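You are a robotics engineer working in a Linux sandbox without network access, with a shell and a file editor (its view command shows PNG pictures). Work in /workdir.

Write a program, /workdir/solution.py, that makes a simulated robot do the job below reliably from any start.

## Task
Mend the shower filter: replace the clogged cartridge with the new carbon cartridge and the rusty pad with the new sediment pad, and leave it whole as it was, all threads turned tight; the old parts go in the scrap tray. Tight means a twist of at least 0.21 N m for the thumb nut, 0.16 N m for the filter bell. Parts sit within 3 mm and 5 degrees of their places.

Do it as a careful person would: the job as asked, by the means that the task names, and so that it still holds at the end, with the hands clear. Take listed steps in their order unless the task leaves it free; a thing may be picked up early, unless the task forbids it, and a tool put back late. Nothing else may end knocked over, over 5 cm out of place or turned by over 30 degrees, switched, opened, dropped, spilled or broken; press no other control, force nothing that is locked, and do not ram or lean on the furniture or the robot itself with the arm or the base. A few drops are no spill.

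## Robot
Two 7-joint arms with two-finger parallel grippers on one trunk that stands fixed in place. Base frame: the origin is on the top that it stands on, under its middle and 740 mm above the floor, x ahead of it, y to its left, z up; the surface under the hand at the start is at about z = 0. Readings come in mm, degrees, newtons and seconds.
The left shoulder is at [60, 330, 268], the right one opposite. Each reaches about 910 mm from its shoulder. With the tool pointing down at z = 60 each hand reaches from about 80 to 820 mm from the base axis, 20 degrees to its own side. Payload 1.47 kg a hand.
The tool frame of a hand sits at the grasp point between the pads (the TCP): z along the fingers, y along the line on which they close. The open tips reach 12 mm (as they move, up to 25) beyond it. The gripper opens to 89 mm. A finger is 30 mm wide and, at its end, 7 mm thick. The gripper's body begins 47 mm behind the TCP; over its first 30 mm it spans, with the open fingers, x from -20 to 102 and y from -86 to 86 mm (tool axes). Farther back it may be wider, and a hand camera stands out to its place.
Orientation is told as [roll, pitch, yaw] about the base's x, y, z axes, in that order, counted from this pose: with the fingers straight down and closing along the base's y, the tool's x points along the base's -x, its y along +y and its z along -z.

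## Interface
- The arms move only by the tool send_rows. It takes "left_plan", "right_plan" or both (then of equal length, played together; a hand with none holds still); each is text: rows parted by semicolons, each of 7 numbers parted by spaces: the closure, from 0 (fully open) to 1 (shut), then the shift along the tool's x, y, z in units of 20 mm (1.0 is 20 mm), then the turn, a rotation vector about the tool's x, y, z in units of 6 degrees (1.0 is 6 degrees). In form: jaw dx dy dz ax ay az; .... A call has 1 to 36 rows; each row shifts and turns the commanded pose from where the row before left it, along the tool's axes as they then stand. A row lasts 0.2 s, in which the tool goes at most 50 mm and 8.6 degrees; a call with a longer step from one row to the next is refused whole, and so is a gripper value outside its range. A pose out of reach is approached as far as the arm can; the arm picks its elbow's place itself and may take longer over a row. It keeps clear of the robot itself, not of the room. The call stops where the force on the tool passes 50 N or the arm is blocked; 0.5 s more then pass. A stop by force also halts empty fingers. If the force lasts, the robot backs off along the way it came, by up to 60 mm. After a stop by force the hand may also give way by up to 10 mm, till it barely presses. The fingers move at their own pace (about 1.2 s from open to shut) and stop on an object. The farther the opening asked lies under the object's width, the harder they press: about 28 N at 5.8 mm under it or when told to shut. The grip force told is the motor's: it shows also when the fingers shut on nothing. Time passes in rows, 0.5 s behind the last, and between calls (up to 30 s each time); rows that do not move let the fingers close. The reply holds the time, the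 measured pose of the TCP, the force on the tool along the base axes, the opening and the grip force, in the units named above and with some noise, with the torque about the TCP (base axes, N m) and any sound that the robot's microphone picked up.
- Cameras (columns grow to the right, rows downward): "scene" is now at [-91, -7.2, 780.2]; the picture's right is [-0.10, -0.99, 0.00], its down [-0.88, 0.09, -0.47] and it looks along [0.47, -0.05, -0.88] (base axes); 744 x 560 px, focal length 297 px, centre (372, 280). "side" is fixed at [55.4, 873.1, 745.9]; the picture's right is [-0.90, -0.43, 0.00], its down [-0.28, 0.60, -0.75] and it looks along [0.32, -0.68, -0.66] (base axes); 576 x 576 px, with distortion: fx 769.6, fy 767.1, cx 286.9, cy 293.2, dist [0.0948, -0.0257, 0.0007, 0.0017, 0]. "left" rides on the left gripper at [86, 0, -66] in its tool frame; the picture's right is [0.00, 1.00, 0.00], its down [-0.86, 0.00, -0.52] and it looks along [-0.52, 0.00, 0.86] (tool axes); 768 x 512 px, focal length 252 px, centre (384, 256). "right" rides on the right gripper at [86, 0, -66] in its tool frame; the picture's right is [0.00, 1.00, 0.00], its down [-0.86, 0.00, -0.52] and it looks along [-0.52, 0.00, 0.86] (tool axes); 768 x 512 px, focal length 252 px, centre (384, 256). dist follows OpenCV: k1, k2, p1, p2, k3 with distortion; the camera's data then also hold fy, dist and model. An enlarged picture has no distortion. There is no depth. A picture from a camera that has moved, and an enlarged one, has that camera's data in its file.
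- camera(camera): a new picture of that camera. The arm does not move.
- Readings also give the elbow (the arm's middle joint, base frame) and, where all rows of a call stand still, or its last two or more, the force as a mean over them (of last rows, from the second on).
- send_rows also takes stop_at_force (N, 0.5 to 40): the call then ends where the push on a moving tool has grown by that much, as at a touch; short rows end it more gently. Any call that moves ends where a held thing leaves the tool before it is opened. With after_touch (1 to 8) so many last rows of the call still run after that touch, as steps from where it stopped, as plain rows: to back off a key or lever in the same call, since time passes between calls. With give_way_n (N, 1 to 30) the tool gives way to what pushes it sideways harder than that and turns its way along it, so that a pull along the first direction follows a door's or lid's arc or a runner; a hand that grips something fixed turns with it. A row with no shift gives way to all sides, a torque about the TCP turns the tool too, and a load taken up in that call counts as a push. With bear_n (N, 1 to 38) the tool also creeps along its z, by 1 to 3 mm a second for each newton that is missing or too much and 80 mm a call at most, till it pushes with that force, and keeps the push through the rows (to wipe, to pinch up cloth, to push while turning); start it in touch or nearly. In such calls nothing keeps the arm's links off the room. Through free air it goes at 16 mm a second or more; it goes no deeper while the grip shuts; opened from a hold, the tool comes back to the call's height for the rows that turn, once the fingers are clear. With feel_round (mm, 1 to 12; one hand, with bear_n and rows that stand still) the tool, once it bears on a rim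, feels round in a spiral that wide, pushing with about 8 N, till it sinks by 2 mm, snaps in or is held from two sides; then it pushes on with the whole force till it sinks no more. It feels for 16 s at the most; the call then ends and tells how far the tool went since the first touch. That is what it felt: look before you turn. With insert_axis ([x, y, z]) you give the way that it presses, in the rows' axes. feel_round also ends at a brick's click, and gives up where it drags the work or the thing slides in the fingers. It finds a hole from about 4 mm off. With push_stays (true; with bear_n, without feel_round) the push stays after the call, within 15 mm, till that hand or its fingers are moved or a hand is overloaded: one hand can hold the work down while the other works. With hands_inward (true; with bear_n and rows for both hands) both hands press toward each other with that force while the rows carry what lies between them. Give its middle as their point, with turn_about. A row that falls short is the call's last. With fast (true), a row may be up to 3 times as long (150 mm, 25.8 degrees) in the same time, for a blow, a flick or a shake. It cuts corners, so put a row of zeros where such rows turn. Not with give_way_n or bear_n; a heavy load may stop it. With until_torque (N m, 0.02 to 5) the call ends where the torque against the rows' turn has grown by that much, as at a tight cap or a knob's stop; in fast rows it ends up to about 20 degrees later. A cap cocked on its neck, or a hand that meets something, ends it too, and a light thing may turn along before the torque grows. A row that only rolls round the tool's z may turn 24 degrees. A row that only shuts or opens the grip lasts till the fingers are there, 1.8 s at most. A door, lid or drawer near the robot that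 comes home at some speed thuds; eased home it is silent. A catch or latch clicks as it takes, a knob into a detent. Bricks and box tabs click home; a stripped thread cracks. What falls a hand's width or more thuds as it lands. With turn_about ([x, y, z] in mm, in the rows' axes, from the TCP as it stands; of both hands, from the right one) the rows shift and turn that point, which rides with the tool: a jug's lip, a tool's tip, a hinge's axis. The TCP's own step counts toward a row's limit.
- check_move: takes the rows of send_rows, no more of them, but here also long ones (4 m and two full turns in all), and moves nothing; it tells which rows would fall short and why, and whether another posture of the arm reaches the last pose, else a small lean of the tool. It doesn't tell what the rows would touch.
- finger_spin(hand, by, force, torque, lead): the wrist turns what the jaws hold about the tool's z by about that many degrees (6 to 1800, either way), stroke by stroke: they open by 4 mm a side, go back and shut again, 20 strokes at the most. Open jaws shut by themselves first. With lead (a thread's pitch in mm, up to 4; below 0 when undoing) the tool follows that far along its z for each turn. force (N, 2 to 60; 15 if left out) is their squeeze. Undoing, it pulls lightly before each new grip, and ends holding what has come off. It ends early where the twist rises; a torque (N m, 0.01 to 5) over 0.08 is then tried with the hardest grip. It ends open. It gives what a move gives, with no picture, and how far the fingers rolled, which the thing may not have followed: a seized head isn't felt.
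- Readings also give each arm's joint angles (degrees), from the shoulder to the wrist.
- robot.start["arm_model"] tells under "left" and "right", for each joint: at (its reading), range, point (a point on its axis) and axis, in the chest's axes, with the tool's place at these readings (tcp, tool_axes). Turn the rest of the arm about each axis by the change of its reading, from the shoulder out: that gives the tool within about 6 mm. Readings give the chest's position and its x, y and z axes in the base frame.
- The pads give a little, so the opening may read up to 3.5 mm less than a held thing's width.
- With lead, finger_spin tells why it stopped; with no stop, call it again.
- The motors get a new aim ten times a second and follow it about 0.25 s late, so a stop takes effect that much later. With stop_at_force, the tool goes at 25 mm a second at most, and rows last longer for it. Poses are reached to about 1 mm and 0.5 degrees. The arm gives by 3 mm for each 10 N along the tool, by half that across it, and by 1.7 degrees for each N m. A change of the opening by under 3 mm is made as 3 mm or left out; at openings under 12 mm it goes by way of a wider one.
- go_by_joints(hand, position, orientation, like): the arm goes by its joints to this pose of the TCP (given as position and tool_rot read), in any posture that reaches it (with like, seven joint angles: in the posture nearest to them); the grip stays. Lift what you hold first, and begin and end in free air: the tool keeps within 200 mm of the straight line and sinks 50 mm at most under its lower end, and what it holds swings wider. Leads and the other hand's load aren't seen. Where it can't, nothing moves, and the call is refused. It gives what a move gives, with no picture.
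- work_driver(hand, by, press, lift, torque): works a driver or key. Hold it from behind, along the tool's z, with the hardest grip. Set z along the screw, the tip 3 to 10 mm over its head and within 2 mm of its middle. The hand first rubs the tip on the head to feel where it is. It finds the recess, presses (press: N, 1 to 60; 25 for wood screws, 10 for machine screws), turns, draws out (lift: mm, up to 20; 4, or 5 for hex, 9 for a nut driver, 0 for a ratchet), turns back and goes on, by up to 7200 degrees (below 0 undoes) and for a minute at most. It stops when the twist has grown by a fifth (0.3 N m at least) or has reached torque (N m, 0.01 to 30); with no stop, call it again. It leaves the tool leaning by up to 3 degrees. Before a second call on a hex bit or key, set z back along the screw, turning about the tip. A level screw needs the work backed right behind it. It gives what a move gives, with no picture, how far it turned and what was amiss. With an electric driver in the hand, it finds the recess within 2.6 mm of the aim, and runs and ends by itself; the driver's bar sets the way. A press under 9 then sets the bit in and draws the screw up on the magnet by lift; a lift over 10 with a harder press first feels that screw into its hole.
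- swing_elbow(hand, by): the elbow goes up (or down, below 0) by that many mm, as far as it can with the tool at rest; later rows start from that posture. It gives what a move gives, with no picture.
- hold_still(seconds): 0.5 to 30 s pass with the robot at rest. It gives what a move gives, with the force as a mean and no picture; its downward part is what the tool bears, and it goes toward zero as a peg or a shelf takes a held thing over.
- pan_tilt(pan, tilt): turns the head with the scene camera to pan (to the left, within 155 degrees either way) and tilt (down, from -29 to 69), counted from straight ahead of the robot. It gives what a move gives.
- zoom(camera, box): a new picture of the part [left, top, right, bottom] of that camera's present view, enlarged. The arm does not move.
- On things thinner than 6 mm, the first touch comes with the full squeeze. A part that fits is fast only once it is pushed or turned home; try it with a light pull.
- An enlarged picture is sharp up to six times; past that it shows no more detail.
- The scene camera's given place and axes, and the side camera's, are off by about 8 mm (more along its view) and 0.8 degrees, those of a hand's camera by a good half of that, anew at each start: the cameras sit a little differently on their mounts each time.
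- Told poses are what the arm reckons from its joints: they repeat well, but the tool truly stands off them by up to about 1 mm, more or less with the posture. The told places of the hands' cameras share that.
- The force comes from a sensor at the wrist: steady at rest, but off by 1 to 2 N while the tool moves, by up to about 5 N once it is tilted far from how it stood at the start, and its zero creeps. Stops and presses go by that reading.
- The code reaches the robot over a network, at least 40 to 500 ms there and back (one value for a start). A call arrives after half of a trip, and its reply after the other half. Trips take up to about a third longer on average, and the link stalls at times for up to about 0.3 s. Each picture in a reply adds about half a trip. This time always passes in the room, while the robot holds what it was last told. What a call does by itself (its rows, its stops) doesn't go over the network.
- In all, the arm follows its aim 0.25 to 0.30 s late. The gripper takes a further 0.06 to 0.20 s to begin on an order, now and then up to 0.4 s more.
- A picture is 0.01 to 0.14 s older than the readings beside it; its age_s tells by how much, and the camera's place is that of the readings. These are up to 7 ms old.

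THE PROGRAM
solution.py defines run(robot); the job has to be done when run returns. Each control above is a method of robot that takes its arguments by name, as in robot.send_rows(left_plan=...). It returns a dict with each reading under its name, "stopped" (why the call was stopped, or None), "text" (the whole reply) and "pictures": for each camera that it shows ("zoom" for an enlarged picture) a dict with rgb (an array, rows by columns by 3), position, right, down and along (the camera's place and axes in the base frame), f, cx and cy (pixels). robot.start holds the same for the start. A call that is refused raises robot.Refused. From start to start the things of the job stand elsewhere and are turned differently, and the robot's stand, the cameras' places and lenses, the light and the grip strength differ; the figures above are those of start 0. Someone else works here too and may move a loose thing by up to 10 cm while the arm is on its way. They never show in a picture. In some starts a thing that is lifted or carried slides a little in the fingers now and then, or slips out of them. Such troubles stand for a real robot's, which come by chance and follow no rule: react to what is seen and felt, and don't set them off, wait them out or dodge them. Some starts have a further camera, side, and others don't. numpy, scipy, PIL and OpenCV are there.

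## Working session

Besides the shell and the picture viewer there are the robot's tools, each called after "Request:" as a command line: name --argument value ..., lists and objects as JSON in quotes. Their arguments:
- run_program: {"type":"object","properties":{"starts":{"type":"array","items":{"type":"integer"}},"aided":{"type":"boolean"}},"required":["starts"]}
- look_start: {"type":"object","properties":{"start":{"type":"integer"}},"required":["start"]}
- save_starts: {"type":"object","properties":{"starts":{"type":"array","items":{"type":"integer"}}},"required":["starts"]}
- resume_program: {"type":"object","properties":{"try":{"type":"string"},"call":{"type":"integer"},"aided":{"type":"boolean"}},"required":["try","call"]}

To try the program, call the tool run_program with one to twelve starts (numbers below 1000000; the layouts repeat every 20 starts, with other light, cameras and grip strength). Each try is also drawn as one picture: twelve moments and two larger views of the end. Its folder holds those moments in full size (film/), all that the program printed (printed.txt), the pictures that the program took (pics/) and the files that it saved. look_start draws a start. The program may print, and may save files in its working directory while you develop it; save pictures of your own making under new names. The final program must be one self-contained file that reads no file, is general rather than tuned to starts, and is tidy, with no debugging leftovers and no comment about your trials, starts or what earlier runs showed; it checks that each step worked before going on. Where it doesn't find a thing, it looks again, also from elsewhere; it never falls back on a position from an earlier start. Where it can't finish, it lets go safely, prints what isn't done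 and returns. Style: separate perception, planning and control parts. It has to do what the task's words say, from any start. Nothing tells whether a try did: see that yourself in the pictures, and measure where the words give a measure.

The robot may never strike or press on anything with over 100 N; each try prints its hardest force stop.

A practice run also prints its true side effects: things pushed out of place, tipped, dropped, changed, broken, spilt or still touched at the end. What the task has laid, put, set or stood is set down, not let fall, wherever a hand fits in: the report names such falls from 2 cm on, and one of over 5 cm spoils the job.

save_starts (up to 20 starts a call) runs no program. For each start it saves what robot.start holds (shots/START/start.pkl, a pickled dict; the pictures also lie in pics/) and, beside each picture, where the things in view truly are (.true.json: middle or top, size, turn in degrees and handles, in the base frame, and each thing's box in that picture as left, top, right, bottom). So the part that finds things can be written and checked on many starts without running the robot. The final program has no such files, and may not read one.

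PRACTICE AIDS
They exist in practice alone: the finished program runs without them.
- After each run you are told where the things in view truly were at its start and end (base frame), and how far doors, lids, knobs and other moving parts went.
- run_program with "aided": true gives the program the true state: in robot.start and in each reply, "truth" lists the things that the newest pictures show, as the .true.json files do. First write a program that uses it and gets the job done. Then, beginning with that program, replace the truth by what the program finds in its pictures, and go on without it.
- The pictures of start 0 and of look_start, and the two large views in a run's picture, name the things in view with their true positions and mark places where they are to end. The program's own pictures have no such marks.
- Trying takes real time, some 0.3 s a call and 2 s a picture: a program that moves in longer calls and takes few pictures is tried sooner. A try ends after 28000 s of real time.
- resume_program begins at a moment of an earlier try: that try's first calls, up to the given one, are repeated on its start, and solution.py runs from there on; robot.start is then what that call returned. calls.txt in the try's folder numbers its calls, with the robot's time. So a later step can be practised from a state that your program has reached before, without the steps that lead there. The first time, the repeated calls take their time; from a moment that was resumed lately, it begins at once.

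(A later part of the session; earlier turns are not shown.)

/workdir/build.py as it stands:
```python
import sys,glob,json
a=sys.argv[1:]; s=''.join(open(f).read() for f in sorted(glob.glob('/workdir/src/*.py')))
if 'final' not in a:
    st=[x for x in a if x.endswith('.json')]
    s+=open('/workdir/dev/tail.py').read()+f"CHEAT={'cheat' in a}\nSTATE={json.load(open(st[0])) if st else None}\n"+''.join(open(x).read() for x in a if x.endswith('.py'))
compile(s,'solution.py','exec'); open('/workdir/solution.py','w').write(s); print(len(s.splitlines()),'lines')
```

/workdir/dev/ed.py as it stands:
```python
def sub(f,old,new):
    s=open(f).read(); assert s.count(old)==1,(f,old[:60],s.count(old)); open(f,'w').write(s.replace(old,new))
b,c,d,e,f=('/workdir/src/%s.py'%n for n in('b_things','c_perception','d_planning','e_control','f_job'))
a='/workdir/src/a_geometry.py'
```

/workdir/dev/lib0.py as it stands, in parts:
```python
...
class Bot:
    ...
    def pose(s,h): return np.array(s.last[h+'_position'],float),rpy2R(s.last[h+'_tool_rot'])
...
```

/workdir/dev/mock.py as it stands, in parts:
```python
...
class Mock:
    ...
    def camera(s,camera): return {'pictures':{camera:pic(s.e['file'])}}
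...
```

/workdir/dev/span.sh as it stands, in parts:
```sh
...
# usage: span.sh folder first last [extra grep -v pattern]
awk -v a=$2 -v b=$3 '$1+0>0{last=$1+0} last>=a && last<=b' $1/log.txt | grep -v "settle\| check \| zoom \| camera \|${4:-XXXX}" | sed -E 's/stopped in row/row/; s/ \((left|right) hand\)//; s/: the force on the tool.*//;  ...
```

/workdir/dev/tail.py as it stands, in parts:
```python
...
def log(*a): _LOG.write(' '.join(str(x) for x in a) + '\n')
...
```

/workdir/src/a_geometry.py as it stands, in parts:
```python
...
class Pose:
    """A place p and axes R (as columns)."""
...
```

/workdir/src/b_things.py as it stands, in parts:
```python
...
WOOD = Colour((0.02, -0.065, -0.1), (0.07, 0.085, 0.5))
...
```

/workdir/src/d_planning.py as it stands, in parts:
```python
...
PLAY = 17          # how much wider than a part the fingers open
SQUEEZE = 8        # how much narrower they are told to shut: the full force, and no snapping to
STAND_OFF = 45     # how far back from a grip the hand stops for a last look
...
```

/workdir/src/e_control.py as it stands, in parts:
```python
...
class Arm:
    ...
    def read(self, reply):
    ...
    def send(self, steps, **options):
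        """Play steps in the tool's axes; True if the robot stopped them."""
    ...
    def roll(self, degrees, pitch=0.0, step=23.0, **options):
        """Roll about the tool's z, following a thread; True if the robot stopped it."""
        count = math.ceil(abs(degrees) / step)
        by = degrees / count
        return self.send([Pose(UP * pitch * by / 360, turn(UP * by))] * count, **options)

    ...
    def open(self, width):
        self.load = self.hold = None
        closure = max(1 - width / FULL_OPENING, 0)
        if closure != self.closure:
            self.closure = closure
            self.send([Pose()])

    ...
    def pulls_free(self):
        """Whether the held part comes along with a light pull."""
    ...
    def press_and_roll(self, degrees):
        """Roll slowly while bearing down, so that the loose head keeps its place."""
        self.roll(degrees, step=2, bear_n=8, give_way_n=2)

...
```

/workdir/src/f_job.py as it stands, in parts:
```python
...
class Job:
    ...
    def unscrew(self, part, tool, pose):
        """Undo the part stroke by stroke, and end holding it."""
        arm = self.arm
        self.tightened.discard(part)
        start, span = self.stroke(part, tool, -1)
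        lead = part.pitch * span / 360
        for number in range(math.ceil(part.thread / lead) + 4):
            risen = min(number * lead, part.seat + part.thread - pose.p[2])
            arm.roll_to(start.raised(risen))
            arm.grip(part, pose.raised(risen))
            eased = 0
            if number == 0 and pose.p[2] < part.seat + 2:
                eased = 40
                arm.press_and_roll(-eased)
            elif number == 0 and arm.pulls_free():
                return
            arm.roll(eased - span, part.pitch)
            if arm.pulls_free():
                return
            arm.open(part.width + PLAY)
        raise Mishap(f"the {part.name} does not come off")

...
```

```bash
cd /workdir && for d in runs/018_start12* runs/014_start11{1,4}; do echo -n "$d: "; grep -o "w=[0-9.]*/[0-9]*" $d/log.txt | grep -v "/0$\|/1$" | awk '!s[int(substr($0,3,4))]++' | head -9 | tr '\n' ' '; echo; done; grep "unscrew" runs/020_start100/log.txt | grep -o "w=[0-9.]*/[0-9]*" | tr '\n' ' '; echo; sed -n 60,72p runs/020_start100/log.txt | cut -c1-170
```

```text
runs/018_start122: 
runs/018_start123: 
runs/018_start124: 
runs/018_start125: 
runs/018_start126: 
runs/018_start127: 
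runs/018_start128: 
runs/018_start129: 
runs/014_start111: 
runs/014_start114: 
w=50.6/0 w=33.9/27 w=33.9/27 w=33.9/27 w=33.9/27 w=49.9/0 w=49.9/0 w=49.9/0 w=33.9/23 w=33.9/23 w=33.9/22 w=49.9/0 w=49.9/0 w=49.9/0 w=33.9/23 w=33.9/23 w=33.9/27 w=49.9/0 w=49.9/0 w=33.9/23 w=33.9/22 w=33.9/22 w=49.9/0 w=49.9/0 w=49.9/0 w=49.9/0 w=33.9/22 w=33.9/23 w=33.9/23 w=33.9/23 
64 fetch/travel/settle t=81.1 l p=[222.6,239.1,93.9] r=[-7.2,4.4,165.8] F=[0.1,0.4,0.1] Tz=-0.01 j7=65 w=66.9/0  
65 zoom fetch/look_at/measure/zoom
   PART new carbon cartridge ok sup 0.93 foot [235.8,247.3,6.5] freez 6.5 freetilt 16.3 tilt 16.3 col [-0.41,0.61,-0.66] err [-1.0,1.0,-0.4] Ttilt 16 Tyaw -54.0 0.3s
67 fetch/settle t=82.9 l p=[223.9,238.3,94.7] r=[-7.4,4.8,165.8] F=[0.1,0.1,0.0] Tz=0.0 j7=66 w=66.9/0  
68 fetch/settle t=84.0 l p=[224.6,238.9,93.4] r=[-7.5,4.4,165.8] F=[-0.1,0.3,0.1] Tz=-0.01 j7=66 w=66.9/0  
69 fetch/settle t=85.1 l p=[223.6,238.8,94.3] r=[-7.5,4.5,165.7] F=[0.1,0.0,-0.2] Tz=0.0 j7=66 w=66.9/0  
70 fetch/feel_to t=87.8 l p=[225.7,243.6,49.4] r=[-7.5,4.4,165.8] F=[0.2,-0.1,0.2] Tz=0.0 j7=67 w=66.9/0  
71 fetch/grip t=89.8 l p=[225.6,243.5,49.5] r=[-7.5,4.4,165.8] F=[0.0,0.1,0.3] Tz=-0.01 j7=67 w=48.0/16  
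72 fetch/rise/move t=91.5 l p=[225.0,243.9,238.4] r=[-7.4,4.5,165.7] F=[0.2,0.1,-0.9] Tz=-0.01 j7=64 w=48.0/17  
74 topple/carry/travel/move t=94.3 l p=[151.3,-82.0,239.3] r=[0.0,-9.9,105.0] F=[1.0,0.2,-0.4] Tz=0.01 j7=7 w=48.0/16  
75 topple/carry/travel/settle t=95.4 l p=[149.8,-81.1,238.7] r=[-0.1,-10.4,105.0] F=[0.1,0.1,-0.5] Tz=0.0 j7=6 w=48.0/16  
76 topple/carry/travel/settle t=96.5 l p=[149.0,-82.4,239.4] r=[-0.1,-10.4,105.0] F=[0.1,0.2,-0.3] Tz=-0.01 j7=6 w=48.0/16  
77 topple/carry/travel/settle t=97.6 l p=[150.0,-82.1,239.3] r=[0.0,-9.9,104.9] F=[0.1,0.4,-0.4] Tz=0.0 j7=7 w=48.0/16  
```

```bash
cd /workdir && grep -n "" runs/020_start100/log.txt | sed -n '100,178p' | grep -v "settle\| check " | sed -E 's/^[0-9]+://; s/stopped in row/row/; s/: the force on the tool.*//; s/ t=[0-9.]+//; s/ freez.*col \[[^]]*\]//' | cut -c1-165; echo; cat runs/021_start100/log.txt | cut -c1-150 | head -30
```

```text
103 zoom fetch/look_at/measure/zoom
   PART filter bell ok sup 0.82 foot [204.4,24.1,36.0] err [-0.6,1.1,-0.5] Ttilt 0 Tyaw -45.0 0.3s
107 fetch/feel_to l p=[204.4,23.6,176.4] r=[0.0,0.2,90.8] F=[-0.1,-0.3,0.2] Tz=0.0 j7=-22 w=50.6/0  
111 fetch/unscrew/roll_to/roll l p=[204.0,24.5,175.8] r=[-0.1,0.0,-19.5] F=[0.3,0.0,0.0] Tz=-0.01 j7=-125 w=50.6/0  
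112 fetch/unscrew/grip l p=[203.7,24.1,175.9] r=[0.0,0.0,-19.4] F=[-2.5,-1.3,0.4] Tz=-0.22 j7=-125 w=33.9/27  
113 fetch/unscrew/press_and_roll/roll l p=[204.0,23.3,176.1] r=[0.0,0.2,20.6] F=[-1.5,-1.8,6.7] Tz=-0.05 j7=-89 w=33.9/27  
114 fetch/unscrew/roll l p=[204.7,24.4,177.7] r=[-0.1,0.0,-109.1] F=[2.2,1.8,8.4] Tz=-0.05 j7=127 w=33.9/27  
115 fetch/unscrew/pulls_free l p=[204.6,24.4,177.7] r=[-0.1,0.0,-109.1] F=[2.7,-1.2,-0.2] Tz=0.0 j7=127 w=33.9/27 STOP row 5 (left hand)
116 fetch/unscrew/open l p=[203.5,25.1,177.6] r=[-0.1,0.0,-109.1] F=[-0.2,-0.2,0.2] Tz=-0.01 j7=127 w=49.9/0  
117 fetch/unscrew/roll_to/roll l p=[203.0,25.1,178.0] r=[0.3,0.3,-19.7] F=[0.0,-0.2,0.1] Tz=-0.01 j7=-126 w=49.9/0  
119 fetch/unscrew/grip l p=[204.0,24.1,178.0] r=[-0.1,0.0,-19.0] F=[-0.9,-1.5,0.3] Tz=0.0 j7=-126 w=33.9/23  
120 fetch/unscrew/roll l p=[204.7,24.0,179.9] r=[-0.2,0.0,-108.8] F=[-0.2,0.0,0.6] Tz=-0.02 j7=127 w=33.9/23  
121 fetch/unscrew/pulls_free l p=[204.7,24.0,179.9] r=[-0.2,0.0,-108.9] F=[0.0,-0.1,-0.1] Tz=0.01 j7=127 w=33.9/22 STOP row 3 (left hand)
122 fetch/unscrew/open l p=[204.7,24.0,179.9] r=[-0.2,0.0,-108.9] F=[-0.1,-0.1,-0.1] Tz=-0.02 j7=127 w=49.9/0  
123 fetch/unscrew/roll_to/roll l p=[204.3,24.0,180.0] r=[-0.1,0.2,-19.5] F=[-0.1,0.1,0.1] Tz=-0.01 j7=-127 w=49.9/0  
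125 fetch/unscrew/grip l p=[204.5,23.7,179.9] r=[0.1,0.0,-18.9] F=[-0.4,-1.4,0.2] Tz=0.0 j7=-126 w=33.9/23  
126 fetch/unscrew/roll l p=[204.4,23.8,181.8] r=[-0.1,0.0,-109.0] F=[-0.6,-0.1,0.4] Tz=0.03 j7=127 w=33.9/23  
127 fetch/unscrew/pulls_free l p=[204.4,23.8,181.8] r=[-0.1,0.0,-109.1] F=[-0.1,-0.4,-0.3] Tz=-0.01 j7=126 w=33.9/27 STOP row 3 (left hand)
128 fetch/unscrew/open l p=[204.4,23.8,181.7] r=[-0.1,0.0,-109.1] F=[0.0,-0.2,-0.2] Tz=-0.01 j7=126 w=49.9/0  
129 fetch/unscrew/roll_to/roll l p=[204.2,24.3,182.0] r=[-0.2,-0.1,-19.4] F=[-0.3,-0.1,0.2] Tz=0.0 j7=-127 w=49.9/0  
130 fetch/unscrew/grip l p=[204.2,24.0,182.3] r=[-0.3,-0.1,-19.2] F=[0.0,-0.6,0.1] Tz=-0.01 j7=-126 w=33.9/23  
131 fetch/unscrew/roll l p=[204.5,24.2,183.8] r=[-0.2,-0.2,-109.0] F=[-0.1,0.0,1.3] Tz=-0.01 j7=126 w=33.9/22  
132 fetch/unscrew/pulls_free l p=[204.4,24.2,188.5] r=[0.0,-0.3,-109.1] F=[0.0,0.0,-1.2] Tz=0.0 j7=126 w=33.9/22  
133 fetch/rise/feel_to l p=[204.9,24.3,231.7] r=[0.1,-0.4,-109.1] F=[-0.1,-0.1,0.0] Tz=-0.02 j7=126 w=25.0/0 STOP row 9 (left hand): the held thing left the tool; th
PRINT Trouble: the filter bell left the fingers.
134 recover/get_clear/open l p=[204.9,24.3,231.6] r=[0.0,-0.3,-109.1] F=[0.0,-0.1,-0.1] Tz=-0.01 j7=126 w=44.2/0  
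135 recover/survey/open l p=[204.9,24.3,231.6] r=[0.0,-0.3,-109.1] F=[0.1,-0.3,0.0] Tz=-0.02 j7=126 w=89.0/0  
137 recover/survey/visit/travel/move l p=[220.0,0.0,401.7] r=[-0.3,0.0,-0.4] F=[0.2,-0.1,-0.2] Tz=0.01 j7=-110 w=89.0/0  
141 recover/survey/look l p=[220.0,0.1,400.8] r=[-0.3,0.0,-0.2] F=[-0.1,-0.4,-0.1] Tz=0.0 j7=-110 w=89.0/0  
142 camera recover/survey/look
143 zoom recover/survey/search_head/zoom
   FINDHEAD ok sup 0.78 p [203.9,24.7,0.3] yaw 135.3 err [-1.1,1.7,0.3] Ttilt 0 Tyaw -45.0 0.1s
   TRAY ok sup 0.80 p [284.0,-143.7,-0.0] yaw 89.3 err [-1.0,1.3,-0.0] Ttilt 0 Tyaw -90.0
144 zoom recover/survey/search_part/measure/zoom
   PART new sediment pad ok sup 0.97 foot [320.3,255.5,9.0] err [-1.7,-0.5,1.0] Ttilt 0 Tyaw 78.0 0.2s
145 zoom recover/survey/search_part/measure/zoom
   PART new carbon cartridge ok sup 0.94 foot [156.2,-80.4,0.4] err [-1.8,1.6,0.4] Ttilt 0 Tyaw -129.0 0.3s
146 zoom recover/survey/search_part/measure/zoom
   PART filter bell ok sup 0.65 foot [204.2,24.2,43.1] err [-0.8,1.2,-0.4] Ttilt 0 Tyaw -45.0 0.3s
   BOARD ok sup 0.95 p [293.4,210.7,-0.0] yaw 12.2 err [-0.6,-0.3,-0.0] Ttilt 0 Tyaw -77.0 (old)
149 fetch/open l p=[220.0,0.1,400.8] r=[-0.3,0.0,-0.2] F=[0.0,-0.3,0.0] Tz=0.0 j7=-110 w=49.9/0  
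150 fetch/travel/move l p=[206.0,24.3,228.0] r=[0.0,-0.2,90.1] F=[0.0,-0.5,0.3] Tz=0.01 j7=-24 w=49.9/0  
153 zoom fetch/look_at/measure/zoom
   PART filter bell ok sup 0.84 foot [204.5,24.2,43.3] err [-0.5,1.2,-0.2] Ttilt 0 Tyaw -45.0 0.3s
156 fetch/feel_to l p=[204.6,24.3,183.4] r=[-0.1,0.2,90.0] F=[0.0,-0.3,0.4] Tz=-0.01 j7=-24 w=49.9/0  
159 fetch/unscrew/roll_to/roll l p=[204.8,23.5,183.6] r=[-0.3,0.0,-19.9] F=[-0.2,-0.3,-0.2] Tz=-0.01 j7=-127 w=49.9/0  
163 fetch/unscrew/grip l p=[204.3,24.0,183.3] r=[0.1,-0.2,-19.9] F=[-0.8,-2.7,0.3] Tz=0.01 j7=-127 w=33.9/22  
164 fetch/unscrew/pulls_free l p=[204.2,23.8,183.2] r=[0.2,-0.2,-20.0] F=[-0.5,-2.1,0.0] Tz=-0.02 j7=-127 w=33.9/23 STOP row 3 (left hand)
165 fetch/unscrew/roll l p=[203.7,25.2,184.9] r=[-0.1,0.0,-110.2] F=[0.1,-0.2,-1.0] Tz=-0.01 j7=124 w=33.9/23  
166 fetch/unscrew/pulls_free l p=[203.9,24.5,190.5] r=[-0.1,0.1,-110.2] F=[-0.1,-0.1,-1.0] Tz=0.0 j7=124 w=33.9/23  
167 fetch/rise/feel_to l p=[204.5,24.7,294.1] r=[-0.1,0.0,-110.2] F=[0.1,-0.1,-1.2] Tz=-0.02 j7=124 w=33.9/22  
169 topple/carry/travel/move l p=[258.8,400.7,291.9] r=[0.2,0.0,-140.0] F=[-0.1,-0.6,-0.7] Tz=-0.02 j7=58 w=33.9/22  
172 zoom topple/carry/look_at_load/zoom
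   PART filter bell ok sup 0.84 foot [259.4,400.6,153.9] err [-0.7,0.4,-0.6] Ttilt 0 Tyaw 157.0 0.3s
174 topple/travel/move l p=[259.8,400.5,312.7] r=[0.1,0.0,-140.0] F=[0.1,-0.5,-1.1] Tz=0.01 j7=58 w=33.9/23  
175 topple/travel/move l p=[216.5,477.9,311.9] r=[39.7,-7.0,-142.3] F=[-0.6,-0.9,-1.5] Tz=0.08 j7=43 w=33.9/22  
176 topple/travel/feel_to l p=[217.1,477.5,141.9] r=[39.6,-7.0,-142.2] F=[-0.5,-0.7,-1.3] Tz=0.1 j7=25 w=33.9/22  
180 topple/feel_to l p=[217.2,478.2,130.8] r=[39.8,-7.2,-142.3] F=[-0.8,-0.8,-1.2] Tz=0.12 j7=24 w=33.9/22  

    [('bell', [205.0, 24.0, 109.0], -46.0, 0), ('head', [205.0, 24.0, 64.0], -45.0, 0)]
1  t=232.1 l p=[204.4,24.2,183.4] r=[0.1,-0.2,-20.0] F=[-0.7,-2.7,0.1] Tz=-0.01 j7=-127 w=33.9/23  
2 roll t=233.1 l p=[204.2,24.7,183.3] r=[0.1,-0.1,-12.9] F=[-0.3,-0.7,0.5] Tz=-0.42 j7=-120 w=33.6/23  
    [('bell', [205.0, 24.0, 109.0], -41.0, 0), ('head', [205.0, 24.0, 64.0], -42.0, 0)]
3 roll t=235.0 l p=[204.1,24.6,183.3] r=[0.2,-0.1,-5.2] F=[0.5,-0.3,0.2] Tz=-0.55 j7=-113 w=33.3/27  
    [('bell', [205.0, 24.0, 109.0], -40.0, 0), ('head', [205.0, 24.0, 64.0], -42.0, 0)]
4 roll t=236.4 l p=[204.2,25.1,183.2] r=[0.3,-0.1,3.5] F=[0.6,0.9,1.3] Tz=-0.37 j7=-105 w=33.6/28  
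    [('bell', [206.0, 25.0, 109.0], -32.0, 0), ('head', [206.0, 25.0, 64.0], -34.0, 0)]
5 roll t=237.7 l p=[203.4,24.4,183.0] r=[-0.1,-0.2,10.9] F=[-1.6,-0.5,0.0] Tz=-0.46 j7=-98 w=33.6/27  
    [('bell', [205.0, 24.0, 109.0], -26.0, 0), ('head', [205.0, 24.0, 64.0], -28.0, 0)]
6 roll t=239.1 l p=[204.8,25.1,183.1] r=[-0.1,0.0,19.1] F=[0.9,1.8,0.8] Tz=-0.4 j7=-90 w=33.6/28  
    [('bell', [206.0, 25.0, 109.0], -19.0, 0), ('head', [206.0, 25.0, 64.0], -21.0, 0)]
7 roll t=240.4 l p=[204.1,24.6,182.9] r=[0.0,-0.2,27.3] F=[-0.8,1.0,0.6] Tz=-0.43 j7=-82 w=33.6/28  
    [('bell', [205.0, 25.0, 109.0], -12.0, 0), ('head', [205.0, 25.0, 64.0], -13.0, 0)]
8  t=241.8 l p=[204.1,24.4,185.1] r=[0.0,-0.1,28.0] F=[0.0,-0.4,-1.1] Tz=0.0 j7=-82 w=33.6/28  
    [('bell', [205.0, 25.0, 111.0], -11.0, 0), ('head', [205.0, 25.0, 64.0], -13.0, 0)]
9  t=243.1 l p=[204.0,24.6,187.0] r=[0.0,-0.1,28.0] F=[0.1,-0.2,-1.0] Tz=0.0 j7=-82 w=33.6/28  
    [('bell', [205.0, 25.0, 113.0], -11.0, 0), ('head', [205.0, 25.0, 64.0], -13.0, 0)]
10  t=244.4 l p=[204.2,24.4,189.3] r=[0.0,-0.1,28.0] F=[0.2,-0.4,-1.2] Tz=0.0 j7=-82 w=33.6/28  
    [('bell', [205.0, 25.0, 115.0], -11.0, 0), ('head', [205.0, 25.0, 64.0], -13.0, 0)]
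11  t=245.8 l p=[204.0,24.7,191.0] r=[-0.1,-0.1,28.0] F=[-0.2,-0.4,-0.8] Tz=-0.01 j7=-82 w=33.6/28  
    [('bell', [205.0, 25.0, 117.0], -11.0, 0), ('head', [205.0, 25.0, 64.0], -13.0, 0)]
END t 245.8 calls 11
```

```bash
cd /workdir && cat dev/x_probe.py; cat > /tmp/e.py <<'E'
exec(open('/workdir/dev/ed.py').read())
sub(d,'SQUEEZE = 8        # how much narrower they are told to shut: the full force, and no snapping to','SQUEEZE = 11       # how much narrower they are told to shut, which gives the full force')
E
python /tmp/e.py
```

```text
def main(job, spy):
    arm = job.arm; arm.closure = 1 - 25.5 / 89
    def T():
        r = spy.r.camera(camera='left'); t = {t['name']: t for t in r['truth']}
        log('   ', [(n[-4:], t[n]['centre'], t[n]['yaw'], t[n]['tilt']) for n in ('filter bell', 'filter head') if n in t])
    T(); arm.send([Pose()] * 2)
    for k in range(6):
        arm.roll(-8, 2.5, step=4); T()
    for k in range(4):
        arm.send([Pose(-UP)] * 2); T()
```

```bash
cd /workdir && cat > dev/x_probe.py <<'E'
def main(job, spy):
    arm = job.arm; arm.closure = 1 - 22.5 / 89
    def T():
        r = spy.r.camera(camera='left'); t = {t['name']: t for t in r['truth']}
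        log('   ', [(n[-4:], t[n]['centre'], t[n]['yaw'], t[n]['tilt']) for n in ('filter bell', 'filter head') if n in t])
    T(); arm.send([Pose()] * 2)
    log('free', arm.pulls_free()); T()
    for k in range(3):
        arm.press_and_roll(-15); T()
        if arm.pulls_free(): log('free'); break
    T()
E
python build.py dev/x_probe.py
```

```text
1722 lines
```

Request:
resume_program --try "020_start100" --call 163 --aided true

```text
start 100: the program ran to its end; ended at 246 s after 13 calls; force stops 0; side effects: sf bell is still touched; picture: runs/022_start100/film.png
truly, at the start (base frame, mm): filter head middle [205.0, 23.0, 64.0], turned -45.0 degrees; new carbon cartridge middle [231.0, 245.0, 27.0], turned -54.0 degrees; mineral ring middle [205.0, 23.0, 96.0], turned -45.0 degrees; new sediment pad middle [322.0, 256.0, 14.0], turned 78.0 degrees; thumb nut middle [205.0, 23.0, 123.0], turned -45.0 degrees; filter bell middle [205.0, 23.0, 102.0], turned -45.0 degrees; clogged cartridge middle [205.0, 23.0, 67.0], turned -45.0 degrees; rusty pad middle [205.0, 23.0, 110.0], turned -45.0 degrees; scrap top [285.0, -145.0, 4.0], turned -90.0 degrees; spares board middle [294.0, 211.0, 4.0], turned -77.0 degrees; yellow t-shirt middle [470.0, -46.0, 28.0], its own corners (two of the hem, then the upper outer ends) [[407.0, -28.0, 2.0], [436.0, -115.0, 2.0], [466.0, -142.0, 1.0], [426.0, 36.0, 1.0]], the middle of its top edge [570.0, -67.0, 2.0], 20% lying open; scrap tray middle [285.0, -145.0, 15.0], turned -90.0 degrees; shower filter leaflet middle [509.0, 392.0, 133.0], turned -93.0 degrees; folded blue t-shirt middle [467.0, -375.0, 31.0], turned -89.0 degrees; folded blue t-shirt middle [477.0, -371.0, 10.0], turned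 -91.0 degrees
truly, at the end (base frame, mm): filter head middle [205.0, 25.0, 64.0], turned -44.0 degrees; new carbon cartridge middle [158.0, -82.0, 21.0], turned -129.0 degrees; mineral ring middle [205.0, 25.0, 96.0], turned -44.0 degrees; new sediment pad middle [322.0, 256.0, 14.0], turned 78.0 degrees; thumb nut middle [205.0, 25.0, 123.0], turned -44.0 degrees; filter bell middle [205.0, 26.0, 114.0], turned -27.0 degrees; clogged cartridge middle [205.0, 25.0, 67.0], turned -44.0 degrees; rusty pad middle [205.0, 25.0, 110.0], turned -44.0 degrees; scrap top [285.0, -145.0, 4.0], turned -90.0 degrees; scrap tray middle [285.0, -145.0, 15.0], turned -90.0 degrees; spares board middle [294.0, 211.0, 4.0], turned -77.0 degrees; yellow t-shirt middle [470.0, -46.0, 28.0], its own corners (two of the hem, then the upper outer ends) [[407.0, -28.0, 2.0], [436.0, -115.0, 2.0], [466.0, -142.0, 1.0], [426.0, 36.0, 1.0]], the middle of its top edge [570.0, -67.0, 2.0], 20% lying open
```

```bash
cd /workdir && cat runs/022_start100/log.txt | cut -c1-150 | head -30; sed -n '/^164/,/^166/p' runs/020_start100/calls.txt | cut -c1-200
```

```text
    [('bell', [205.0, 24.0, 109.0], -46.0, 0), ('head', [205.0, 24.0, 64.0], -45.0, 0)]
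1  t=232.1 l p=[204.4,24.2,183.4] r=[0.1,-0.2,-20.0] F=[-0.7,-2.9,0.0] Tz=-0.01 j7=-127 w=33.9/23  
2 pulls_free t=233.5 l p=[204.3,24.0,183.3] r=[0.2,-0.2,-20.0] F=[-0.2,-0.8,0.0] Tz=-0.02 j7=-127 w=33.9/23 STOP stopped in row 4 (left hand): the for
free False
    [('bell', [205.0, 23.0, 109.0], -46.0, 0), ('head', [205.0, 23.0, 64.0], -45.0, 0)]
3 press_and_roll/roll t=236.2 l p=[204.9,23.9,182.9] r=[0.0,0.0,-6.2] F=[2.4,-1.1,6.4] Tz=-0.51 j7=-115 w=33.6/26  
    [('bell', [205.0, 24.0, 109.0], -43.0, 0), ('head', [205.0, 23.0, 64.0], -45.0, 0)]
4 pulls_free t=238.2 l p=[205.2,24.5,183.0] r=[0.0,0.0,-5.4] F=[3.2,-1.2,0.1] Tz=-0.18 j7=-114 w=33.6/27  
5 pulls_free t=239.4 l p=[204.7,25.3,182.7] r=[-0.1,-0.1,-5.1] F=[0.4,-0.8,0.1] Tz=0.0 j7=-114 w=33.6/27 STOP stopped in row 3 (left hand): the force 
6 press_and_roll/roll t=241.7 l p=[205.1,24.2,182.7] r=[0.3,0.0,9.8] F=[-0.6,1.6,9.8] Tz=-0.02 j7=-100 w=33.6/27  
    [('bell', [205.0, 24.0, 109.0], -27.0, 0), ('head', [205.0, 25.0, 64.0], -44.0, 0)]
7 pulls_free t=243.7 l p=[204.6,25.2,182.9] r=[0.0,-0.1,9.8] F=[0.9,-1.7,0.3] Tz=-0.01 j7=-100 w=33.6/28  
8 pulls_free t=245.3 l p=[204.2,26.1,188.0] r=[0.3,0.0,9.8] F=[0.1,-0.3,-0.9] Tz=0.0 j7=-100 w=33.6/27  
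free
    [('bell', [205.0, 26.0, 114.0], -27.0, 1), ('head', [205.0, 25.0, 64.0], -44.0, 0)]
END t 245.3 calls 8
164 232.0 s send_rows
165 235.9 s send_rows
166 238.3 s send_rows
```

```bash
cd /workdir && awk '/==== thumb nut -> on/{f=1} /==== filter bell -> on/{f=0} f' runs/018_start123/log.txt | grep -v "settle\| check \|open\|roll_to" | sed -E 's/stopped in row/row/; s/: the force on the tool.*//; s/ t=[0-9.]+//; s/ freez.*col \[[^]]*\]//' | cut -c1-150 | tail -48
```

```text
   PART thumb nut ok sup 1.00 foot [80.5,110.0,0.4] err [0.5,-0.0,0.4] Ttilt 0 Tyaw 63.0 0.3s
401 fetch/feel_to l p=[81.1,110.0,28.0] r=[-0.3,0.1,109.7] F=[0.2,0.1,0.0] Tz=0.0 j7=-4 w=45.9  
402 fetch/grip l p=[81.1,110.0,28.1] r=[-0.3,0.1,109.7] F=[0.1,0.1,-0.1] Tz=0.0 j7=-4 w=29.9  
403 fetch/rise/move l p=[81.6,110.3,179.6] r=[-0.4,0.1,109.7] F=[0.1,0.2,-0.3] Tz=-0.02 j7=-3 w=29.9  
405 fit/carry/travel/move l p=[197.5,94.7,180.4] r=[-0.3,0.0,130.1] F=[0.3,0.0,-0.3] Tz=0.0 j7=0 w=29.6  
406 zoom fit/carry/look_at_goal/zoom
   HEAD ok sup 0.95 p [214.8,72.0,-0.3] top [214.9,71.9,127.7] yaw 112.1 tilt 0.06 err [-0.1,-0.0,-0.3] Ttilt 0 Tyaw -68.0
407 zoom fit/carry/look_at_load/zoom
   PART thumb nut ok sup 0.94 foot [197.1,95.0,152.3] err [0.1,0.0,0.3] Ttilt 0 Tyaw 78.0 0.2s
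408 fit/move l p=[215.4,71.2,180.5] r=[-0.2,0.0,130.1] F=[0.3,0.1,0.0] Tz=0.0 j7=1 w=29.6  
413 fit/move l p=[215.2,72.1,164.4] r=[-0.2,-0.1,-99.8] F=[0.1,0.0,0.2] Tz=0.01 j7=114 w=29.6  
414 fit/lower/feel_to l p=[214.2,72.6,161.0] r=[-0.3,0.0,-99.8] F=[0.7,0.2,-0.2] Tz=0.01 j7=114 w=29.6  
415 fit/lower/feel_to l p=[214.5,72.3,151.5] r=[-0.3,0.0,-99.8] F=[-0.8,-0.1,0.8] Tz=-0.01 j7=114 w=29.6 STOP row 7 (left hand)
416 fit/screw_on/roll l p=[214.0,71.5,150.8] r=[0.0,0.1,-9.6] F=[-4.1,0.3,3.4] Tz=0.02 j7=-128 w=29.6  
417 fit/screw_on/pulls_free l p=[214.0,71.6,150.8] r=[-0.1,0.2,-9.5] F=[-0.9,-0.4,0.3] Tz=-0.01 j7=-128 w=29.6 STOP row 5 (left hand)
422 fit/screw_on/grip l p=[214.6,72.1,154.1] r=[-0.1,0.1,-99.7] F=[-2.2,0.0,0.4] Tz=0.01 j7=114 w=29.6  
423 fit/screw_on/roll l p=[214.4,71.7,153.6] r=[0.0,0.2,35.2] F=[-3.2,-0.6,0.9] Tz=0.03 j7=-87 w=29.6  
427 fit/screw_on/grip l p=[214.5,72.2,152.9] r=[-0.2,0.0,-99.9] F=[-1.0,-0.1,0.2] Tz=0.0 j7=114 w=29.6  
428 fit/screw_on/roll l p=[214.8,72.5,152.4] r=[-0.2,-0.1,35.1] F=[-0.9,2.7,0.0] Tz=0.02 j7=-87 w=29.6  
434 fit/screw_on/grip l p=[214.8,71.3,151.8] r=[0.1,0.2,-99.6] F=[-1.6,0.4,0.1] Tz=0.01 j7=114 w=29.6  
435 fit/screw_on/roll l p=[215.8,72.3,151.6] r=[0.2,-0.4,35.4] F=[2.1,4.0,0.9] Tz=0.03 j7=-87 w=29.6  
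441 fit/screw_on/grip l p=[215.7,71.7,152.3] r=[0.0,-0.5,-99.6] F=[3.3,-1.3,0.2] Tz=-0.02 j7=114 w=29.2  
442 fit/screw_on/roll l p=[215.3,72.1,151.5] r=[-0.1,0.1,35.4] F=[3.4,0.9,0.3] Tz=0.03 j7=-87 w=29.2  
447 fit/screw_on/grip l p=[215.8,71.4,150.7] r=[-0.1,-0.2,-99.6] F=[2.7,-0.2,0.1] Tz=0.02 j7=114 w=29.2  
448 fit/screw_on/roll l p=[215.6,71.7,150.2] r=[0.0,0.0,35.2] F=[3.2,0.4,-0.2] Tz=0.02 j7=-87 w=29.2  
454 fit/screw_on/grip l p=[215.2,71.7,149.8] r=[0.0,-0.1,-99.8] F=[2.8,-2.6,-0.1] Tz=0.01 j7=114 w=29.2  
455 fit/screw_on/roll l p=[213.9,71.8,149.4] r=[-0.1,0.1,117.8] F=[-2.3,-1.0,-0.1] Tz=0.02 j7=-12 w=29.2  
456 fit/screw_on/roll l p=[214.6,72.7,149.1] r=[-0.4,-0.1,34.9] F=[1.4,-1.9,-0.6] Tz=-0.02 j7=-87 w=28.9  
462 fit/screw_on/grip l p=[214.3,71.5,149.4] r=[0.0,0.0,-100.0] F=[-1.4,-0.3,0.2] Tz=-0.01 j7=114 w=28.9  
463 fit/screw_on/roll l p=[214.8,73.5,148.6] r=[-0.4,-0.5,118.1] F=[1.0,5.9,2.4] Tz=0.03 j7=-12 w=28.9  
464 fit/screw_on/roll l p=[215.2,72.8,148.7] r=[0.1,-0.6,34.9] F=[2.7,4.1,0.5] Tz=0.03 j7=-87 w=28.6  
470 fit/screw_on/grip l p=[215.1,71.4,148.0] r=[-0.5,0.2,-99.5] F=[-0.7,-0.9,-0.2] Tz=-0.01 j7=114 w=28.6  
471 fit/screw_on/roll l p=[214.9,73.1,147.6] r=[0.1,-0.4,118.2] F=[-2.5,4.8,2.8] Tz=0.02 j7=-12 w=27.9  
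472 fit/screw_on/roll l p=[215.8,72.3,147.6] r=[0.2,0.0,35.5] F=[1.6,3.4,-0.1] Tz=0.03 j7=-87 w=27.9  
475 fit/screw_on/grip l p=[214.9,71.8,147.9] r=[-0.4,0.1,-99.9] F=[-2.1,0.1,0.3] Tz=0.01 j7=114 w=27.9  
476 fit/screw_on/roll l p=[214.9,71.9,147.8] r=[-0.4,-0.3,-168.8] F=[0.4,-0.1,0.0] Tz=-0.1 j7=54 w=27.9 STOP row 18 (left hand): the torque grew by th
477 fit/screw_on/tighten/press_and_roll/roll l p=[214.9,71.8,147.8] r=[-0.4,-0.3,-171.3] F=[-4.0,5.4,12.3] Tz=0.07 j7=51 w=27.9  
478 fit/screw_on/tighten/press_and_roll/roll l p=[215.2,71.7,147.7] r=[-0.3,0.1,-174.5] F=[4.3,-1.8,4.1] Tz=0.03 j7=49 w=28.9  
479 fit/screw_on/tighten/press_and_roll/roll l p=[215.4,71.8,147.4] r=[-0.1,-0.1,-177.6] F=[1.2,0.1,8.9] Tz=-0.03 j7=46 w=27.9  
480 fit/screw_on/tighten/press_and_roll/roll l p=[215.4,71.7,147.1] r=[-0.1,-0.2,-179.9] F=[-2.0,0.0,9.7] Tz=0.24 j7=44 w=27.5  
481 fit/screw_on/tighten/press_and_roll/roll l p=[215.5,71.7,147.1] r=[0.0,-0.2,177.2] F=[-0.4,-1.2,6.6] Tz=0.28 j7=41 w=27.5  
482 fit/screw_on/tighten/press_and_roll/roll l p=[215.4,71.6,147.0] r=[-0.1,-0.1,174.5] F=[1.5,-0.8,6.4] Tz=0.36 j7=39 w=27.5  
483 fit/screw_on/tighten/press_and_roll/roll l p=[215.4,71.6,146.9] r=[-0.2,-0.1,171.5] F=[1.4,-1.0,6.1] Tz=0.42 j7=36 w=27.5  
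484 fit/screw_on/tighten/press_and_roll/roll l p=[215.5,71.6,146.8] r=[-0.1,-0.3,168.5] F=[2.0,-0.6,6.8] Tz=0.5 j7=33 w=27.9  
486 fit/release/move l p=[214.0,73.4,188.0] r=[0.0,-0.2,167.4] F=[0.5,-0.1,-0.5] Tz=-0.02 j7=32 w=45.9  
487 fit/release l p=[214.0,73.3,187.5] r=[-0.1,-0.3,167.4] F=[0.3,0.2,-0.5] Tz=-0.01 j7=32 w=45.9  
488 zoom fit/release/look_at/measure/zoom
   PART thumb nut ok sup 0.98 foot [215.2,71.5,116.0] err [0.2,-0.5,-0.0] Ttilt 0 Tyaw -168.0 0.4s
```

```bash
cd /workdir && cat dev/turns.py | head -20; python dev/turns.py runs/014_start11* runs/018_start12[3-8] runs/018_start13* | head -30; for d in runs/014_start11* runs/018_start1*; do awk '/==== thumb nut -> on/{f=1} /==== filter bell -> on/{f=0} f' $d/log.txt | grep -B1 -m1 "screw_on/roll" | head -1 | grep -o "p=\[[^]]*\]" | sed 's/.*,//; s/]//' | tr '\n' ' '; done
```

```text
import sys,re
for d in sys.argv[1:]:
    out=[];tot=0;prev=None;un=0
    for l in open(d+'/log.txt'):
        m=re.match(r'(\d+) (\S+) t=.* p=\[.*,(\S+)\] r=.* j7=(\S+) w=(\S+)',l)
        if not m: continue
        j=int(m[4])
        if m[2].endswith('screw_on/roll'):
            if not tot: z=float(zp)
            tot+=abs(j-prev); last=abs(j-prev)
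        if m[2].endswith('unscrew/roll') or m[2].endswith('unscrew/press_and_roll/roll'): un+=abs(j-prev)
        if m[2].endswith('fetch/feel_to') and un: out.append(f'off{un}'); un=0
        if m[2].endswith('release/open') and tot: out.append(f'on{tot}({last}) z{z}-{zp}'); tot=0
        prev=j; zp=m[3]
    print(d[-8:],' '.join(out))
start110 off1287 off2090 on2105(105) z151.2-147.4 on1005(109) z183.0-175.9
start111 off1072 off1986 on1772(82) z154.3-146.9 on854(106) z182.9-175.9
start112 off1312 off2391 on2099(71) z151.9-147.1 on1031(115) z183.7-176.3
start113 off1158 off2105 on1894(96) z154.3-147.1 on931(104) z184.5-175.7
start114 off1212 off2209 on1911(93) z154.7-145.5 on948(106) z183.1-177.0
start115 off1304 off2375 on2126(136) z155.5-146.0 on998(108) z183.5-176.6
start116 off1200 off2174 on1975(111) z154.4-146.5 on939(102) z183.3-176.0
start117 off1013 off2308 on1983(65) z152.1-147.2 on997(110) z183.4-176.0
start123 off1206 off2180 on1910(60) z151.5-146.8 on933(98) z183.5-175.5
start124 off1274 off2229 on2092(127) z155.4-146.7 on944(104) z183.6-176.5
start125 off994 off2266 on2012(107) z154.3-146.5 on978(115) z183.8-176.2
start126 off1025
start127 off1348 off2426 on2168(98) z154.9-146.6 on1058(113) z183.6-176.8
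start128 off1061 off2403 on2191(21) z155.9-146.0 on1002(109) z187.6-176.7
start130 off1289 off2089 on2064(65) z151.2-147.2 on1010(111) z183.3-176.0
start131 off1072 off1989 on1740(58) z152.7-146.1 on839(93) z183.5-176.4
start132 off1313 off2387 on2126(91) z155.9-146.9 on1033(114) z186.6-175.8
start133 off1159 off2103 on1875(85) z150.7-146.6 on903(99) z183.3-175.7
151.2 154.3 151.9 154.3 154.7 155.5 154.4 152.1 151.5 155.4 154.3 154.9 155.9 151.2 152.7 155.9 150.7 
```

```bash
cd /workdir && cat > /tmp/e.py <<'E'
exec(open('/workdir/dev/ed.py').read())
sub(f,'''            eased = 0
            if number == 0 and pose.p[2] < part.seat + 2:
                eased = 40
                arm.press_and_roll(-eased)
            elif number == 0 and arm.pulls_free():
                return
            arm.roll(eased - span, part.pitch)
''','''            loosening = 0 if number else 40
            if loosening:
                if pose.p[2] > part.seat + 2 and arm.pulls_free():
                    return
                arm.press_and_roll(-loosening)
            arm.roll(loosening - span, part.pitch)
''')
E
python /tmp/e.py
python build.py dev/x_topple.py
```

```text
1741 lines
```

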